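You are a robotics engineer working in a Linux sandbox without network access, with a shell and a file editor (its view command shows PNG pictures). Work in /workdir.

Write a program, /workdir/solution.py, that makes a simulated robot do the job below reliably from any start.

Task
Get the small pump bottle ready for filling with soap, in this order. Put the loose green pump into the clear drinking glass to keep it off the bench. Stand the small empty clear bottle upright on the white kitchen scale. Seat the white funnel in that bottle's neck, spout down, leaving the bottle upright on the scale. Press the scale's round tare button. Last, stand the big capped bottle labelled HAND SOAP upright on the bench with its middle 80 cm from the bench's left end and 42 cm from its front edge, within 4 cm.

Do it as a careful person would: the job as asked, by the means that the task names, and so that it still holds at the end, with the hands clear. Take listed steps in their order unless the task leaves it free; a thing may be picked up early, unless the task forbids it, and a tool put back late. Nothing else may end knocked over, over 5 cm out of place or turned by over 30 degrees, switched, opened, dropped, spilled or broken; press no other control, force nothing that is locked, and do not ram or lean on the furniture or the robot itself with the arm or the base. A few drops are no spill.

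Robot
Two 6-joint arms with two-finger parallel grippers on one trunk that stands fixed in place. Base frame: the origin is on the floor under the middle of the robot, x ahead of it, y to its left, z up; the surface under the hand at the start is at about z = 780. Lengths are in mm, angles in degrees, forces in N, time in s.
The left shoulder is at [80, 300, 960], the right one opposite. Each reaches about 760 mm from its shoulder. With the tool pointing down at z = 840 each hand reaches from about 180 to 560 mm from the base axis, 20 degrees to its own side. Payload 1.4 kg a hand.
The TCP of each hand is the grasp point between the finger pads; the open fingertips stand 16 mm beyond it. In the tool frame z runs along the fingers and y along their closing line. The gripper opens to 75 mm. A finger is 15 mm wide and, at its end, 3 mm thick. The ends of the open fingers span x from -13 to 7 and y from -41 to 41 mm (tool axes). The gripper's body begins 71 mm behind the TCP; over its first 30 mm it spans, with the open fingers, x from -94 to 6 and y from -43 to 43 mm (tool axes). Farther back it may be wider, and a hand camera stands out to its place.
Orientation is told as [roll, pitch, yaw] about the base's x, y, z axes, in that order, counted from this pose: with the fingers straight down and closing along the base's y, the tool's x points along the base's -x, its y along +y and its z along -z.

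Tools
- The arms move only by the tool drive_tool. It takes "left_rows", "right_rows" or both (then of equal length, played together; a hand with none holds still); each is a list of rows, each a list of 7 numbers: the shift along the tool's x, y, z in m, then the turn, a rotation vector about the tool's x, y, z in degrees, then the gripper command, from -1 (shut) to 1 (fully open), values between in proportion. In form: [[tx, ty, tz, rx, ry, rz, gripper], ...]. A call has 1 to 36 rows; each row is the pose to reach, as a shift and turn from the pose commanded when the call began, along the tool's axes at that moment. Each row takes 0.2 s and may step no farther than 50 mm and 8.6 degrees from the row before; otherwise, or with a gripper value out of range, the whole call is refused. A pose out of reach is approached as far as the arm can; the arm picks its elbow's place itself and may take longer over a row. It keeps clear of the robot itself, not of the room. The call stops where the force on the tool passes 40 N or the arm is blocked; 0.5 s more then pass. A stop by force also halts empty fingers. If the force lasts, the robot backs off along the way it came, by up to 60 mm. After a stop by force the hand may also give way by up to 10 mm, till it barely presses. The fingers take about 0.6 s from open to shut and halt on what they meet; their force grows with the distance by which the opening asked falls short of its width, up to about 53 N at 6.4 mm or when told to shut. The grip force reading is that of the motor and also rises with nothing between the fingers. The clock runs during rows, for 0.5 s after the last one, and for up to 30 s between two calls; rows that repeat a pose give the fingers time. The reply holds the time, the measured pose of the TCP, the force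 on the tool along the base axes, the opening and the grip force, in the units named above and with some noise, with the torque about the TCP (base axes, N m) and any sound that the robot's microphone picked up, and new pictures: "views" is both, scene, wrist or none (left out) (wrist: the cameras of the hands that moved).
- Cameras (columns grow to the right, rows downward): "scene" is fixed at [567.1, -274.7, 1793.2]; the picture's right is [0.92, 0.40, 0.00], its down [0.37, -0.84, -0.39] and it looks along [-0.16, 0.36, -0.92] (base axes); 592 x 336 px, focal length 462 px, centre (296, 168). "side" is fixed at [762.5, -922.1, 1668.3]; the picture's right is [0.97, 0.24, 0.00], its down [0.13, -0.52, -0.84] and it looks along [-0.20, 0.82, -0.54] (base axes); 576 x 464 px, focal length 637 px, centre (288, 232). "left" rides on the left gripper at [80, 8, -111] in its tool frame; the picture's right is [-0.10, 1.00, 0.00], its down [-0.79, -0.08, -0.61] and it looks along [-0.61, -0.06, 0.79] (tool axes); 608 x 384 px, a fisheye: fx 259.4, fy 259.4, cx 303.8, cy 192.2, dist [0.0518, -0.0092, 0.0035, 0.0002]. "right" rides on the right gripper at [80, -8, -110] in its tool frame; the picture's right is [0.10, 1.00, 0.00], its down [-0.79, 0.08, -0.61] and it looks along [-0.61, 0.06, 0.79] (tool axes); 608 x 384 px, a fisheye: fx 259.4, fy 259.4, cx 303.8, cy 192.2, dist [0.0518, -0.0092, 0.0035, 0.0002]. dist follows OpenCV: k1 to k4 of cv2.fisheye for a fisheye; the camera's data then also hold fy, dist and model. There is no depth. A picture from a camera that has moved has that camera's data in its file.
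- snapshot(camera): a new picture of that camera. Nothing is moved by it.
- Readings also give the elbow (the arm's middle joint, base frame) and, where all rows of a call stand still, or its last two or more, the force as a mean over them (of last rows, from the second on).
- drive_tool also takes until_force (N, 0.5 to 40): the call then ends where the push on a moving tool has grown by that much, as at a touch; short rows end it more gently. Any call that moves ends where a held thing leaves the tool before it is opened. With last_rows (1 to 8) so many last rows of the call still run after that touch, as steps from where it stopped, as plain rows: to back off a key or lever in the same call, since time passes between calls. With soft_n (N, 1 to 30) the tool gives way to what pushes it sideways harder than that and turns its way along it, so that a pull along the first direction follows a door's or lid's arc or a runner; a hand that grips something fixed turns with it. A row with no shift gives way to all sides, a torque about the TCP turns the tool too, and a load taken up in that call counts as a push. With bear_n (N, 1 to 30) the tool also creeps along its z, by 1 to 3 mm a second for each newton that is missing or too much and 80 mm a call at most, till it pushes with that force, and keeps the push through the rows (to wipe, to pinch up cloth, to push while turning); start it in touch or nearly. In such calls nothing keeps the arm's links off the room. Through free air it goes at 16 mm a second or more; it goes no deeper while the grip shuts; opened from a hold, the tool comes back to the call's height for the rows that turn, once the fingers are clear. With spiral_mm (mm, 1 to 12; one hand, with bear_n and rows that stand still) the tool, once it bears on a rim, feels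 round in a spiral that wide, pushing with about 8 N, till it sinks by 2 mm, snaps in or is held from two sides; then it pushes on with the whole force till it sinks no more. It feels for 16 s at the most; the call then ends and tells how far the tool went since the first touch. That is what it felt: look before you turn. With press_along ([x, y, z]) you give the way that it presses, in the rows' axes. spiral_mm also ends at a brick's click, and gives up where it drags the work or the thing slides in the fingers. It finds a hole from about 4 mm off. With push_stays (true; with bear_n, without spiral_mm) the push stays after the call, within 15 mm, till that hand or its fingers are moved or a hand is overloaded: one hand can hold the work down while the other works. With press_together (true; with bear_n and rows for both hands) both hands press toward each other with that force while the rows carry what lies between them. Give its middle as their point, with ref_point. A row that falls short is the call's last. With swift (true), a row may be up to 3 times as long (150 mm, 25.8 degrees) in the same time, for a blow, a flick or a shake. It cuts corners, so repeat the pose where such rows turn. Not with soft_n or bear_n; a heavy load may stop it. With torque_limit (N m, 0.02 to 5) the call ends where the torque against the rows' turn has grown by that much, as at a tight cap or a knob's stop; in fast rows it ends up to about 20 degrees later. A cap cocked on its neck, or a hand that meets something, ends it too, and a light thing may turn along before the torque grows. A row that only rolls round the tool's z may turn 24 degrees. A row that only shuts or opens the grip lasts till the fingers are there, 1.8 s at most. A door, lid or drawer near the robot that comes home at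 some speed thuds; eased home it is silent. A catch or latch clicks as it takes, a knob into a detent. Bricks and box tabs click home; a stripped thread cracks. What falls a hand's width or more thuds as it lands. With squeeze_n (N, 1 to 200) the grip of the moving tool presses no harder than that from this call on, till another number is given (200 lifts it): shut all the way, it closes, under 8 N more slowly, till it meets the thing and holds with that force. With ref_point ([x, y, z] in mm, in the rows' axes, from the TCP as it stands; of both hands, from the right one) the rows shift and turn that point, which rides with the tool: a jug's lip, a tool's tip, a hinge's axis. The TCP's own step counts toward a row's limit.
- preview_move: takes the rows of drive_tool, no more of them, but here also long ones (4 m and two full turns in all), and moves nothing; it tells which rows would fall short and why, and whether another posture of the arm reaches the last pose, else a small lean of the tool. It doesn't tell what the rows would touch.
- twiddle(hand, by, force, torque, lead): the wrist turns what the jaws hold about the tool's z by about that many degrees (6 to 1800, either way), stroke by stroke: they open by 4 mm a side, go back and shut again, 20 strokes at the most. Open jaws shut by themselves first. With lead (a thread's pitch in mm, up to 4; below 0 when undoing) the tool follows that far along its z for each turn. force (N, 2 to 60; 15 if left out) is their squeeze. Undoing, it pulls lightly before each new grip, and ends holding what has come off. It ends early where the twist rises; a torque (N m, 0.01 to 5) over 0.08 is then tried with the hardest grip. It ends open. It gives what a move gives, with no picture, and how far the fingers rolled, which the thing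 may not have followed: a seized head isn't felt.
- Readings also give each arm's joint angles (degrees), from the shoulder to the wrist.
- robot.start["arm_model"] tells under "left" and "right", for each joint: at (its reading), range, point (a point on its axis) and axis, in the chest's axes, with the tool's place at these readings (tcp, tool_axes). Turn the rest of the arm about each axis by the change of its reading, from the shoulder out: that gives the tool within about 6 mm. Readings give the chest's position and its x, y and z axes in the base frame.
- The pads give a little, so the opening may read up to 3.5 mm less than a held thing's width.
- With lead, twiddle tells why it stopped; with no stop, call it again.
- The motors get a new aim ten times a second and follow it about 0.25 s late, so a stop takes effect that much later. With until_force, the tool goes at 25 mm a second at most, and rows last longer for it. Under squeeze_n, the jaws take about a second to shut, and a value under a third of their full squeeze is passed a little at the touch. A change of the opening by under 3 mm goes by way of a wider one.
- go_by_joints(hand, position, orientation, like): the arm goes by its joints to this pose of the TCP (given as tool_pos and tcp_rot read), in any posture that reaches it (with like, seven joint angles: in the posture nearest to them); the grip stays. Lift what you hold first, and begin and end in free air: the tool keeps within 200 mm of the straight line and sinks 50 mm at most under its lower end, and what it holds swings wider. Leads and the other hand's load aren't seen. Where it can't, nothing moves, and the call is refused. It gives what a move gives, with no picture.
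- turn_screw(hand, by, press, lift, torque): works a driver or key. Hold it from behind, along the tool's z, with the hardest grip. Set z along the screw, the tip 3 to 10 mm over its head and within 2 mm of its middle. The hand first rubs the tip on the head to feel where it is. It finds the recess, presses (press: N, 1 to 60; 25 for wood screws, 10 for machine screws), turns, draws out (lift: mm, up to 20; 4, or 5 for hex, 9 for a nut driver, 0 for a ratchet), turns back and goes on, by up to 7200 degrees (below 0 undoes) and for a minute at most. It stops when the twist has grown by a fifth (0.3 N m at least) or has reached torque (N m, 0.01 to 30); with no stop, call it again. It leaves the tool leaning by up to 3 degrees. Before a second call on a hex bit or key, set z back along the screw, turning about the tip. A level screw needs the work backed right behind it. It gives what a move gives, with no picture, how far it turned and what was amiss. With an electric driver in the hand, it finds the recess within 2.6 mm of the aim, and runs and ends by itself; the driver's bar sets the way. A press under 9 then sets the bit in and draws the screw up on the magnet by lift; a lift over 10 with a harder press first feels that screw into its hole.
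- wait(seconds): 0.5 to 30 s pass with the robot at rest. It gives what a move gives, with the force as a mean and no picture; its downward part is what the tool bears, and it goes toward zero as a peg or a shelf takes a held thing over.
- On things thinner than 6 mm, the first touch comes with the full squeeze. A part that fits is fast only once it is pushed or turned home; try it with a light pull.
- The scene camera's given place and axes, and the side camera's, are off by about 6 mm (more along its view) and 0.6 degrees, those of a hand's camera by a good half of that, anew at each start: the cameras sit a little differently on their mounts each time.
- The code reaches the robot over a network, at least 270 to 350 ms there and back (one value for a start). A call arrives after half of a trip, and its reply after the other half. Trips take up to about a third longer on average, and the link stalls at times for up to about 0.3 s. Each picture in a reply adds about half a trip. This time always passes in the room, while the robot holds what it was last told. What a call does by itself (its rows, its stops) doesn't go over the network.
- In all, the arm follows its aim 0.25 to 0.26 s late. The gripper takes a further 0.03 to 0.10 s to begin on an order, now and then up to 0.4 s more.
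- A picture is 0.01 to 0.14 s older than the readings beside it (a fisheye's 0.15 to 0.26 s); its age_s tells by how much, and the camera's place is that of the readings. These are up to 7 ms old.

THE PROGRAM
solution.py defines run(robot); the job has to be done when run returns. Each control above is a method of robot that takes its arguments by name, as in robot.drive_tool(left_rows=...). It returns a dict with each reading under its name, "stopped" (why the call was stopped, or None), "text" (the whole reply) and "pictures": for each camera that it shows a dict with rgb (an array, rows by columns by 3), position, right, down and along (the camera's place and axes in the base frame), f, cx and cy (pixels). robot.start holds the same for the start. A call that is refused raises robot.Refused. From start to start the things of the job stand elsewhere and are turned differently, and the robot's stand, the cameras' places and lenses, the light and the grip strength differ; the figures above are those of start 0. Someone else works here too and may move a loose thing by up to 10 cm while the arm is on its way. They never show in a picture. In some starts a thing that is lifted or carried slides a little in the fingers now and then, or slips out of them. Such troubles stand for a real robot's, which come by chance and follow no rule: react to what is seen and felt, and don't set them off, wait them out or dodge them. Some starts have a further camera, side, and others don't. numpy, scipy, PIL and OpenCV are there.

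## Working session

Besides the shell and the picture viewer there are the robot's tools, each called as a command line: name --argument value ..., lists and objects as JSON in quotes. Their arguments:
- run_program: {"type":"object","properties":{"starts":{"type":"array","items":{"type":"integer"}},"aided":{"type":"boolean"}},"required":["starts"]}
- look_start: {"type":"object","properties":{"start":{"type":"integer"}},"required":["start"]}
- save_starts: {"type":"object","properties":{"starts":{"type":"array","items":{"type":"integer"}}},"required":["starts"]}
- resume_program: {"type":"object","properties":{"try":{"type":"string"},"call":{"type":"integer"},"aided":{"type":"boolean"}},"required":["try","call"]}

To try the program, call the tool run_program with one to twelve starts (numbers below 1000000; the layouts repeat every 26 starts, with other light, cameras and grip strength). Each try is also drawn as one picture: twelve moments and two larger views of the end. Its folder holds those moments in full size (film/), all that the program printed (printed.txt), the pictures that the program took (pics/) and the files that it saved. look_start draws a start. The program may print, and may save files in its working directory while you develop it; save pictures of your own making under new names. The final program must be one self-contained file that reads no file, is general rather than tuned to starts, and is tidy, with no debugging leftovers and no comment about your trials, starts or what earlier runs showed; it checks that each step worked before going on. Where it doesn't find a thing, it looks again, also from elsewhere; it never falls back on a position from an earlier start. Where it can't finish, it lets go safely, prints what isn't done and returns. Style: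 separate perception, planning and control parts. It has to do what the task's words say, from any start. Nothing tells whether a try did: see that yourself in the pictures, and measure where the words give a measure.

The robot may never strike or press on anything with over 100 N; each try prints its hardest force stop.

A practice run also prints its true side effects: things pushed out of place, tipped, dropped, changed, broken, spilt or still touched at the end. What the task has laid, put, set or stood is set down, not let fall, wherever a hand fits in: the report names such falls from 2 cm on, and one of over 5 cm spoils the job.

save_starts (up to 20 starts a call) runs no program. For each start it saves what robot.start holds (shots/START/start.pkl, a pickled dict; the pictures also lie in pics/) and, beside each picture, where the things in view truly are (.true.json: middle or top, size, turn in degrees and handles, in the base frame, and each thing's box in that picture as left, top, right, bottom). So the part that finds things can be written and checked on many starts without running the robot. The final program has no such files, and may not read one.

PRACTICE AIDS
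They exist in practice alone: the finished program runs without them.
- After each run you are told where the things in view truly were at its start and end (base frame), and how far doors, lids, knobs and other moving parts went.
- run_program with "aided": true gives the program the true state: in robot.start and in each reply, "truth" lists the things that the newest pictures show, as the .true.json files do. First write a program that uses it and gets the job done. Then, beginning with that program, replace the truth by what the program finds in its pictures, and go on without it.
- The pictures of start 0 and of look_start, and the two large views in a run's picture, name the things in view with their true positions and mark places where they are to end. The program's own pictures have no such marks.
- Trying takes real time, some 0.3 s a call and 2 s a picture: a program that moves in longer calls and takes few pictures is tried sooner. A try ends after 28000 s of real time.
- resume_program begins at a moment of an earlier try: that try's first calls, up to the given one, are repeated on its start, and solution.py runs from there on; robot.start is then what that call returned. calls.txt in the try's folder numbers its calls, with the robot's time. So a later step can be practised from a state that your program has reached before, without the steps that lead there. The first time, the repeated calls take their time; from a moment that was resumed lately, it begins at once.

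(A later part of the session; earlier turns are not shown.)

View /workdir/view/a.png

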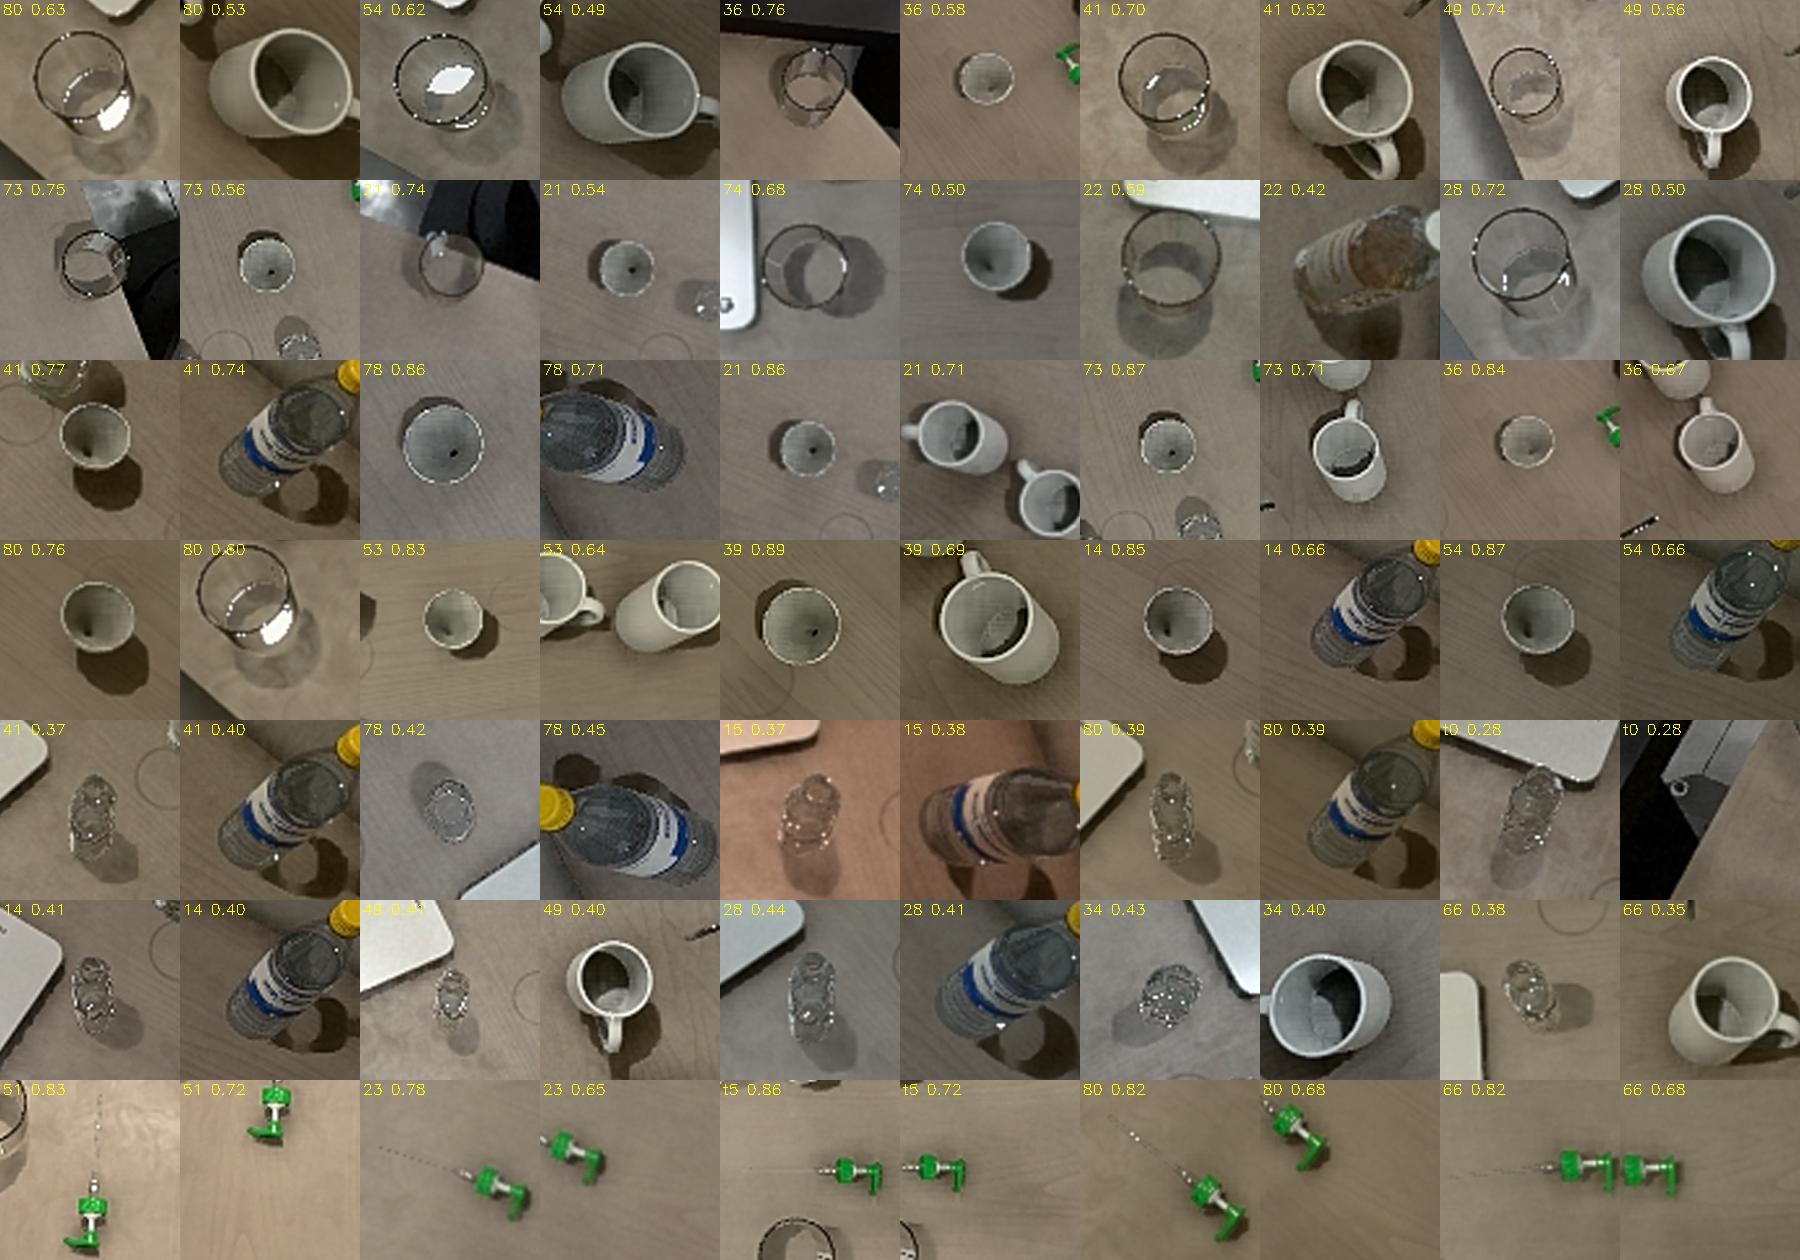

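```bash
cd /workdir; wc -l src/*; ls dev; cat src/a_geometry.py src/b_robot.py
```

```text
   127 src/a_geometry.py
    99 src/b_robot.py
   263 src/c_shapes.py
   511 src/d_perception.py
   121 src/e_finder.py
   412 src/f_planning.py
   160 src/g_control.py
   519 src/h_job.py
  2212 total
build.py
cam0.py
common.py
dbg.py
e.py
e1.py
e2.py
e3.py
e4.py
e5.py
ed.py
edge0.py
err.pkl
exp1.py
exp2.py
exp3.py
first.pkl
hook.py
lib0.py
posed.pkl
pumps.pkl
rp.py
show.py
sol.py
stub.py
t1.py
t10.py
t11.py
t12.py
t13.py
t14.py
t15.py
t16.py
t17.py
t18.py
t19.py
t2.py
t20.py
t21.py
t22.py
t23.py
t24.py
t25.py
t26.py
t27.py
t28.py
t29.py
t3.py
t30.py
t31.py
t32.py
t33.py
t34.py
t35.py
t36.py
t37.py
t38.py
t39.py
t4.py
t40.py
t41.py
t42.py
t43.py
t44.py
t45.py
t46.py
t47.py
t48.py
t49.py
t5.py
t50.py
t51.py
t52.py
t53.py
t54.py
t55.py
t56.py
t57.py
t58.py
t59.py
t6.py
t60.py
t61.py
t62.py
t63.py
t64.py
t65.py
t66.py
t67.py
t68.py
t7.py
t8.py
t9.py
tr
trs
tt.py
v1.py
v2.py
w23.pkl
w41.pkl
x1.py
x2.py
x3.py
x4.py
"""Gets the small pump bottle ready for filling with soap.

The parts, in order: geometry, the robot's build, the things' shapes, perception, planning,
control and the job. Lengths are in mm and angles in degrees; poses are 4 x 4 matrices.
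"""
import contextlib
import copy
import itertools
from dataclasses import dataclass, field

import cv2
import numpy as np
from scipy import ndimage
from scipy.spatial import cKDTree
from scipy.spatial.transform import Rotation

# ======================================================================================
# Geometry
# ======================================================================================

X, Y, Z = np.eye(3)
BENCH_HEIGHT = 780.0


def turn(vector):
    """The pose that turns by a rotation vector."""
    pose = np.eye(4)
    pose[:3, :3] = cv2.Rodrigues(np.radians(vector))[0]
    return pose


def shift(vector):
    pose = np.eye(4)
    pose[:3, 3] = vector
    return pose


def nudge(six):
    """The pose of a shift (first three numbers) and a rotation vector (last three)."""
    pose = turn(six[3:])
    pose[:3, 3] = six[:3]
    return pose


def as_six(pose):
    """The inverse of nudge."""
    return np.r_[pose[:3, 3], Rotation.from_matrix(pose[:3, :3]).as_rotvec(degrees=True)]


def inverse(pose):
    result = np.eye(4)
    result[:3, :3] = pose[:3, :3].T
    result[:3, 3] = -pose[:3, 3] @ pose[:3, :3]
    return result


def place(pose, points):
    return np.asarray(points) @ pose[:3, :3].T + pose[:3, 3]


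def length(vectors):
    return np.linalg.norm(vectors, axis=-1)


def unit(vectors):
    return vectors / (length(vectors)[..., None] + 1e-12)


def wrapped(angle, period=360.0):
    return (angle + period / 2) % period - period / 2


def bearing(vector):
    return np.degrees(np.arctan2(vector[1], vector[0]))


def lean(pose):
    """The angle between a pose's z axis and the vertical."""
    return np.degrees(np.arccos(np.clip(pose[2, 2], -1, 1)))


def raised(pose, height):
    return shift(height * Z) @ pose


def backed(tool, distance):
    return tool @ shift(-distance * Z)


def straight(first, last, step=12.0):
    """Poses along a straight line that turn evenly from the first to the last."""
    change = as_six(inverse(first) @ last)
    count = int(max(length(change[:3]), 3 * length(change[3:])) / step) + 1
    return [first @ nudge(change * share) for share in np.linspace(0, 1, count + 1)[1:]]


def pointing(heading, tilt):
    """The tool's turn with its fingers tilted from straight down toward a heading."""
    return turn(heading * Z) @ turn((180 - tilt) * Y)


def aimed(point, ahead, closing):
    """The tool pose at a point with its fingers along ahead, closing as nearly as they can along closing."""
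    across = unit(np.cross(closing, ahead))
    pose = shift(point)
    pose[:3, :3] = np.c_[across, np.cross(ahead, across), ahead]
    return pose


def circle(count):
    angles = np.linspace(0, 2 * np.pi, count, endpoint=False)
    return np.c_[np.cos(angles), np.sin(angles), np.zeros(count)]


def spaced(first, last, step):
    """Evenly spaced values or points from first to last, no more than step apart."""
    span = np.linalg.norm(np.subtract(last, first))
    return np.linspace(first, last, int(np.ceil(span / step)) + 1)


def lattice(xs, ys, zs):
    return np.stack(np.meshgrid(xs, ys, zs, indexing="ij"), axis=-1).reshape(-1, 3)


def box_surface(low, high, step):
    points = lattice(*(spaced(a, b, step) for a, b in zip(low, high)))
    return points[((points == low) | (points == high)).any(axis=1)]
# ======================================================================================
# The robot's build
# ======================================================================================

HANDS = ("left", "right")
OTHER = {"left": "right", "right": "left"}
FULL_OPENING = 75.0
FINGER_TIP = 16.0


class Chain:
    """One arm's kinematics. The angles are swing, shoulder, elbow, wrist pitch, yaw and roll."""

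    AXES = np.array([Z, Y, Y, Y, X, Z])
    SHOULDER, UPPER_ARM, FOREARM, WRIST = 20.0, 264.0, 252.2, 74.0
    TOOL = np.array([44.0, 0.0, 166.5])
    LOW = np.array([-140.0, -80.0, 14.0, -74.0, -88.0, -118.0])
    HIGH = np.array([140.0, 118.0, 161.0, 101.7, 88.0, 118.0])

    def __init__(self, start, hand):
        x, y, _ = start["arm_model"][hand]["point"][0]
        self.base = np.add(start["chest position"], (x, y, 0.0))
        self.steps = [self.base, self.SHOULDER * X, self.UPPER_ARM * Z, self.FOREARM * Z,
                      self.WRIST * Z, 0 * Z]

    def links(self, angles):
        """The poses of the six links and, last, of the tool."""
        poses = [np.eye(4)]
        for step, axis, angle in zip(self.steps, self.AXES, angles):
            joint = turn(angle * axis)
            joint[:3, 3] = step
            poses.append(poses[-1] @ joint)
        return poses[1:] + [poses[-1] @ shift(self.TOOL)]

    def tool(self, angles):
        return self.links(angles)[-1]

    def solve(self, pose):
        """The elbow-up angles for a tool pose; beyond reach the elbow comes out straight."""
        wrist = place(pose, -self.TOOL) - self.base
        swing = bearing(wrist)
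        axes = turn(-swing * Z) @ pose
        pitch = np.arctan2(axes[0, 2], axes[2, 2]) % (2 * np.pi)
        yaw = -np.arcsin(np.clip(axes[1, 2], -1, 1))
        roll = np.arctan2(axes[1, 0], axes[1, 1])
        out = length(wrist[:2]) - self.SHOULDER - self.WRIST * np.sin(pitch)
        up = wrist[2] - self.WRIST * np.cos(pitch)
        upper, fore = self.UPPER_ARM, self.FOREARM
        elbow = np.arccos(np.clip((out**2 + up**2 - upper**2 - fore**2) / (2 * upper * fore), -1, 1))
        shoulder = np.arctan2(out, up) - np.arctan2(fore * np.sin(elbow), upper + fore * np.cos(elbow))
        return np.r_[swing, np.degrees([shoulder, elbow, pitch - shoulder - elbow, yaw, roll])]

    def levers(self, angles, point=(0, 0, 0)):
        """How far a point of the tool goes for each degree of each joint: one column a joint."""
        links = self.links(angles)
        return np.radians([np.cross(link[:3, :3] @ axis, place(links[-1], point) - link[:3, 3])
                           for link, axis in zip(links, self.AXES)]).T

    @staticmethod
    def burdens(angles):
        """How heavily the arm's own weight bears on each joint, in arbitrary units."""
        moments = np.sin(np.radians(np.cumsum(angles[1:4]))) * (2.0, 1.0, 0.5)
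        return np.r_[0, np.cumsum(moments[::-1])[::-1], 0, 0]

    def slack(self, angles):
        """How far the tightest joint is from its end."""
        return np.minimum(angles - self.LOW, self.HIGH - angles).min()


def finger_surface():
    """Points on the +y finger of a shut gripper."""
    heights, backs, widths = np.array([(-71, -94, 24), (-55, -94, 24), (-48, -76, 23), (-38, -50, 19),
                                       (-15, -33, 9.5), (4, -19, 5.5), (16, -9, 3)]).T
    return np.vstack([lattice(spaced(np.interp(z, heights, backs), 7, 12),
                              (0, np.interp(z, heights, widths)), [z])
                      for z in np.union1d(heights, np.arange(-32, 16, 7))])


FINGER = finger_surface()
TOOL_LINK = 6
LINK_PIECES = [
    (1, box_surface((-35, -40, -35), (35, 40, 299), 30)),
    (2, box_surface((-85, -45, -30), (32, 45, 80), 30)),
    (2, box_surface((-70, -34, 80), (0, 34, 190), 25)),
    (2, box_surface((-45, -36, 190), (32, 36, 284), 25)),
    (3, box_surface((-92, -36, -25), (32, 36, 106), 22)),
    (TOOL_LINK, np.vstack([31 * circle(12) + (-44, 0, z) for z in range(-160, -99, 20)])),
    (TOOL_LINK, box_surface((-94, -45, -101), (6, 45, -72), 15)),
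]
CAMERA_PLACE = np.array([80.0, 0.0, -111.0])
CAMERA_BODY = box_surface((70, -27, -141), (108, 27, -103), 19)
CAMERA_PIECES = [(TOOL_LINK, box_surface((-15, -12, -135), (70, 12, -115), 20)), (TOOL_LINK, CAMERA_BODY)]


def hand_pieces(hand, opening):
    """The fingers and the rack that shows between them, as point sets in the tool's frame."""
    finger = FINGER + opening / 2 * Y
    rack = box_surface((-5, -45, -72), (6, 32 - opening / 2, -63), 20)
    return [finger, finger * (1, -1, 1), rack * (1, 1 if hand == "right" else -1, 1)]
```

```bash
cd /workdir; cat src/c_shapes.py; 
```

```text
# ======================================================================================
# The things' shapes, and the outlines by which they show in a picture
# ======================================================================================

DARKER, LIGHTER, DARK_LINE, LIGHT_LINE, ANY_EDGE, GREY_EDGE, GREEN_EDGE, RIM = range(8)


@dataclass
class Outline:
    """Points on a thing, the ways along and out of its outline there, and how each one looks."""
    points: np.ndarray
    along: np.ndarray
    outward: np.ndarray
    cues: np.ndarray

    @staticmethod
    def level(points, outward, cue):
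        outward = np.broadcast_to(outward, np.shape(points))
        return Outline(np.asarray(points), np.cross(Z, outward), outward, np.full(len(points), cue))

    @staticmethod
    def ring(radius, centre, cue):
        return Outline.level(radius * circle(96) + centre, circle(96), cue)

    @staticmethod
    def line(first, last, outward, cue, step=2.0):
        points = spaced(first, last, step)[1:-1]
        along, outward = (np.tile(way, (len(points), 1)) for way in (unit(points[1] - points[0]), outward))
        return Outline(points, along, outward, np.full(len(points), cue))

    @staticmethod
    def rectangle(half, corner, centre, cue, step):
        inner = np.r_[np.subtract(half, corner), 0]
        parts = [Outline.line(centre + way * (inner + corner) - np.cross(Z, way) * inner,
                              centre + way * (inner + corner) + np.cross(Z, way) * inner, way, cue, step)
                 for way in (X, Y, -X, -Y)]
        if corner:
            ways = place(turn(7.5 * Z), circle(24))
            parts.append(Outline.level(centre + np.sign(ways) * inner + corner * ways, ways, cue))
        return Outline.joined(parts)

    @staticmethod
    def joined(parts):
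        return Outline(*(np.concatenate(column) for column in zip(*(vars(part).values() for part in parts))))

    def only(self, which):
        return Outline(*(column[which] for column in vars(self).values()))

    def outline(self, eye):
        """A mark looks the same from anywhere."""
        return self


class Lathe:
    """A round solid from (height, radius) rows; a third column is the radius along y of an oval."""

    def __init__(self, profile, cue=None, opaque=False, pose=np.eye(4), outlined_below=np.inf):
        profile = np.array(profile, float)
        self.heights, self.radii = profile[:, 0], profile[:, 1:].max(axis=1)
        self.cue, self.opaque, self.pose, self.outlined_below = cue, opaque, pose, outlined_below
        corners = np.vstack([self.heights[0] * Z, profile[:, [1, -1, 0]], self.heights[-1] * Z])
        rings = np.vstack([spaced(a, b, 2.5)[:-1] for a, b in itertools.pairwise(corners)] + [corners[-1]])
        mesh = place(pose, rings[:, None] * (circle(60) + Z))
        following = np.roll(mesh, -1, axis=1)
        self.normals = unit(np.cross(following[1:] - mesh[:-1], mesh[1:] - following[:-1]))
        self.ring_edges = (mesh[1:-1] + following[1:-1]) / 2
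        self.side_edges = (following[:-1] + following[1:]) / 2
        self.surface = mesh[::3, ::4].reshape(-1, 3)

    def outline(self, eye):
        """The mesh edges between a face turned toward the eye and one turned away from it."""
        parts = []
        for points, first, second in ((self.ring_edges, self.normals[:-1], self.normals[1:]),
                                      (self.side_edges, self.normals, np.roll(self.normals, -1, axis=1))):
            sight = eye - points
            a, b = (first * sight).sum(axis=-1), (second * sight).sum(axis=-1)
            edge = (a * b < 0) & (points[..., 2] < self.outlined_below)
            outward = unit(first[edge] * abs(b[edge, None]) + second[edge] * abs(a[edge, None]))
            parts.append(Outline(points[edge], unit(np.cross(outward, sight[edge])), outward,
                                 np.full(edge.sum(), self.cue)))
        return Outline.joined(parts)

    def offsets(self, points):
        """How far points lie outside the solid's side, and beyond its ends."""
        points = place(inverse(self.pose), points)
        height = points[..., 2]
        return (length(points[..., :2]) - np.interp(height, self.heights, self.radii),
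                np.maximum(self.heights[0] - height, height - self.heights[-1]))

    def distance(self, points):
        """How far points are from the solid; below zero inside it."""
        out, over = self.offsets(points)
        return np.where((out > 0) & (over > 0), np.hypot(out, over), np.maximum(out, over))

    def wall_distance(self, points):
        """How far points are from the side, as if the solid were hollow and open."""
        out, over = self.offsets(points)
        return np.hypot(out, np.maximum(over, 0))


class Block:
    """A box-shaped solid."""
    cue, opaque = None, False

    def __init__(self, low, high):
        self.low, self.high = np.array(low, float), np.array(high, float)
        self.surface = lattice(*zip(low, high))

    def distance(self, points):
        out = np.maximum(self.low - points, points - self.high)
        return length(np.maximum(out, 0)) + np.minimum(out.max(axis=-1), 0)


class Rim:
    """The edge of an opaque thing's opening."""

    def __init__(self, radius, height):
        self.ring, self.centre = Outline.ring(radius, height * Z, RIM), height * Z

    def outline(self, eye):
        """From below only the near arc shows; from barely above, the far one outshines it."""
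        elevation = unit(eye - self.centre)[2]
        near = ((eye - self.ring.points) * self.ring.outward).sum(axis=1) > 0
        return self.ring if elevation > 0.06 else self.ring.only(near == (elevation < 0))


@dataclass
class Shape:
    solids: list
    marks: list = field(default_factory=list)

    def outline(self, eye):
        parts = self.marks + [solid for solid in self.solids if solid.cue is not None]
        return Outline.joined([part.outline(eye) for part in parts])

    def distance(self, points):
        return np.min([solid.distance(points) for solid in self.solids], axis=0)

    def surface(self):
        return np.vstack([solid.surface for solid in self.solids])

    def foot(self):
        return self.surface()[:, 2].min() * Z

    def middle(self):
        heights = self.surface()[:, 2]
        return (heights.min() + heights.max()) / 2 * Z

    def resting(self, attitude):
        """The pose, turned so, that has the middle over the origin and the lowest point level with it."""
        pose = attitude @ shift(-self.middle())
        return raised(pose, -place(pose, self.surface())[:, 2].min())

    def hides(self, points, eye):
        """Which of the points lie behind an opaque part, seen from the eye."""
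        hidden = np.zeros(len(points), bool)
        ways = unit(eye - points)
        for solid in self.solids:
            if solid.opaque:
                centre = solid.surface.mean(axis=0)
                reach = length(solid.surface - centre).max()
                steps = ((centre - points) * ways).sum(axis=1)[:, None] + np.linspace(-reach, reach, 25)
                samples = points[:, None] + ways[:, None] * np.maximum(steps, 0)[..., None]
                hidden |= (solid.distance(samples) < -1.5).any(axis=1)
        return hidden


SCALE_TOP = 18.0
PAN = np.array([18.0, 0.0, SCALE_TOP])
DISPLAY = np.array([-86.0, 0.0, SCALE_TOP])
BUTTON = np.array([-86.0, -55.0, 21.0])
GLASS_FLOOR, GLASS_TOP = 15.0, 92.0
BOTTLE_TOP, FUNNEL_TOP, SOAP_TOP = 128.0, 72.0, 177.0
FUNNEL_RIM = 31.6
PUMP_TIP = -118.5

SHAPES = {
    "front": Shape([], [Outline.line(500 * Y, -500 * Y, -X, ANY_EDGE, 15)]),
    "end": Shape([], [Outline.line(0 * X, 400 * X, Y, ANY_EDGE, 10)]),
    "scale": Shape([Block((-110, -85, 0), (110, 85, SCALE_TOP))],
                   [Outline.rectangle((110, 85), 20, SCALE_TOP * Z, DARKER, 6),
                    Outline.rectangle((12, 30), 0, DISPLAY, LIGHTER, 4),
                    Outline.ring(9, BUTTON - Z, LIGHTER)]),
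    "glass": Shape([Lathe([(0, 36), (GLASS_TOP, 39.5)])], [Outline.ring(38.5, 91 * Z, DARK_LINE)]),
    "bottle": Shape([Lathe([(0, 21, 16), (4, 24.5, 19.5), (92, 24.3, 19.2), (100, 20.5, 17), (108, 14, 13.5),
                            (114, 12, 12), (BOTTLE_TOP, 11.6, 11.6)], GREY_EDGE)]),
    "funnel": Shape([Lathe([(0, 5.3), (30, 6.4), (60, 30.5), (FUNNEL_TOP, 32.4)], ANY_EDGE, opaque=True,
                           outlined_below=70)],
                    [Rim(FUNNEL_RIM, FUNNEL_TOP)]),
    "soap": Shape([Lathe([(161, 16.3), (SOAP_TOP, 16.3)], ANY_EDGE, opaque=True),
                   Lathe([(0, 29), (5, 33), (122, 33), (135, 26.5), (152, 15), (161, 15)], GREY_EDGE, opaque=True)]),
    "pump": Shape([Lathe([(-8, 13.8), (4.5, 14), (6.5, 11.5)], GREEN_EDGE, opaque=True),
                   Lathe([(24, 5.8), (31, 6.8), (34, 9), (36.5, 9), (38.5, 6)], GREEN_EDGE, opaque=True),
                   Lathe([(4, 4), (29.5, 3.2)], GREEN_EDGE, opaque=True, pose=shift(37.5 * Z) @ turn(101 * Y)),
                   Lathe([(PUMP_TIP, 2), (-36, 2), (-25, 5), (24, 5)])]),
}


def gripper_shape(hand):
    """The open gripper's edges that a hand's own camera sees against the room."""
    marks = [Outline.line(*np.array(ends) * (1, 1 if hand == "right" else -1, 1), Z, LIGHTER)
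             for ends in ([(6, -22, -63), (6, -7, -63)], [(6, 0, -73), (6, 17, -73)])]
    for side in (1, -1):
        inner = (np.array([(-9, 0.65, 16), (-19, 0.6, 4), (-45, -0.1, -42)]) + FULL_OPENING / 2 * Y) * (1, side, 1)
        outer = (np.array([(6, 3.9, 8), (6, 8.4, -13.5), (6, 22.9, -48)]) + FULL_OPENING / 2 * Y) * (1, side, 1)
        marks += [Outline.line(a, b, -side * Y, LIGHTER) for a, b in itertools.pairwise(inner)]
        marks += [Outline.line(a, b, side * Y, LIGHTER) for a, b in itertools.pairwise(outer)]
    return Shape([], marks)


def disc(radius, *heights):
    return np.vstack([circle(count) * radius * share + height * Z
                      for height in heights for count, share in ((3, 0.45), (8, 1))])


@dataclass
class Patch:
    """Points on or around a thing that should show a tint, and how much that counts."""
    tint: str
    points: np.ndarray
    weight: float = 1.0


@dataclass
class Look:
    """One way in which a thing rests: its tints, its pose, and the turns and steps to seek it in."""
    patches: list
    rest: np.ndarray = field(default_factory=lambda: np.eye(4))
    turns: tuple = (0,)
    grid: float = 4.0


def lying(name, tilt, patches, spin=0):
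    return Look(patches, SHAPES[name].resting(turn(tilt * X) @ turn(spin * Z)), range(0, 360, 10))


FRONT_LOOK = Look([Patch("wood", lattice((15, 35), spaced(-400, 400, 40), [0])),
                   Patch("not wood", lattice((-15, -35), spaced(-400, 400, 40), [0]))], turns=range(-70, 71))
END_LOOK = Look([Patch("wood", lattice(spaced(20, 200, 30), (-15, -40, -80), [0])),
                 Patch("not wood", lattice(spaced(20, 200, 30), (15, 40, 80, 160), [0]))])
PUMP_PATCHES = [Patch("green", [(0, 0, 0)]), Patch("green", lattice((-8, 8), [0], (-4, 2))),
                Patch("green", [(0, 0, 30), (10, 0, 35), (20, 0, 33)]),
                Patch("not green", [(0, 0, -17), (-22, 0, 0), (-18, 0, 25), (0, 0, 48), (22, 0, 0), (18, 0, 18)])]
BOTTLE_BODY = disc(12, 20, 60, 100)
BOTTLE_PATCHES = [Patch("busy", BOTTLE_BODY), Patch("changed", BOTTLE_BODY, 0.8),
                  Patch("grey", BOTTLE_BODY, 0.6), Patch("not white", BOTTLE_BODY, 0.6)]

# The things in the order in which they are sought, each with its usual look first.
LOOKS = {
    "scale": [Look([Patch("white", disc(72, SCALE_TOP)), Patch("white", lattice((-92, 92), (-72, 72), [SCALE_TOP])),
                    Patch("not white", Outline.rectangle((122, 97), 0, SCALE_TOP * Z, DARKER, 40).points, 0.8)],
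                   turns=range(0, 360, 4), grid=6)],
    "soap": [Look([Patch("greenish", disc(25, 105)), Patch("white", disc(9, SOAP_TOP), 0.7)]),
             lying("soap", 90, [Patch("greenish", disc(22, 15, 60, 110)), Patch("grey", disc(9, 169), 0.7)])],
    "pump": [lying("pump", 87, PUMP_PATCHES, spin) for spin in (196, -16)],
    "funnel": [Look([Patch("busy", 31 * circle(12) + FUNNEL_TOP * Z), Patch("grey", disc(22, FUNNEL_TOP), 0.75),
                     Patch("not white", 38 * circle(12) + FUNNEL_TOP * Z, 0.75)]),
               lying("funnel", 67, [Patch("changed", np.vstack([disc(18, 58), disc(2, 10, 30)]), 0.85),
                                    Patch("grey", disc(18, 58), 0.75)])],
    "glass": [Look([Patch("busy", 38 * circle(12) + GLASS_TOP * Z), Patch("not grey", disc(24, GLASS_TOP), 0.5)])],
    "bottle": [Look(BOTTLE_PATCHES + [Patch("not busy", 48 * circle(16) + 55 * Z, 0.7)], turns=range(0, 180, 45)),
               lying("bottle", 90, BOTTLE_PATCHES)],
}
```

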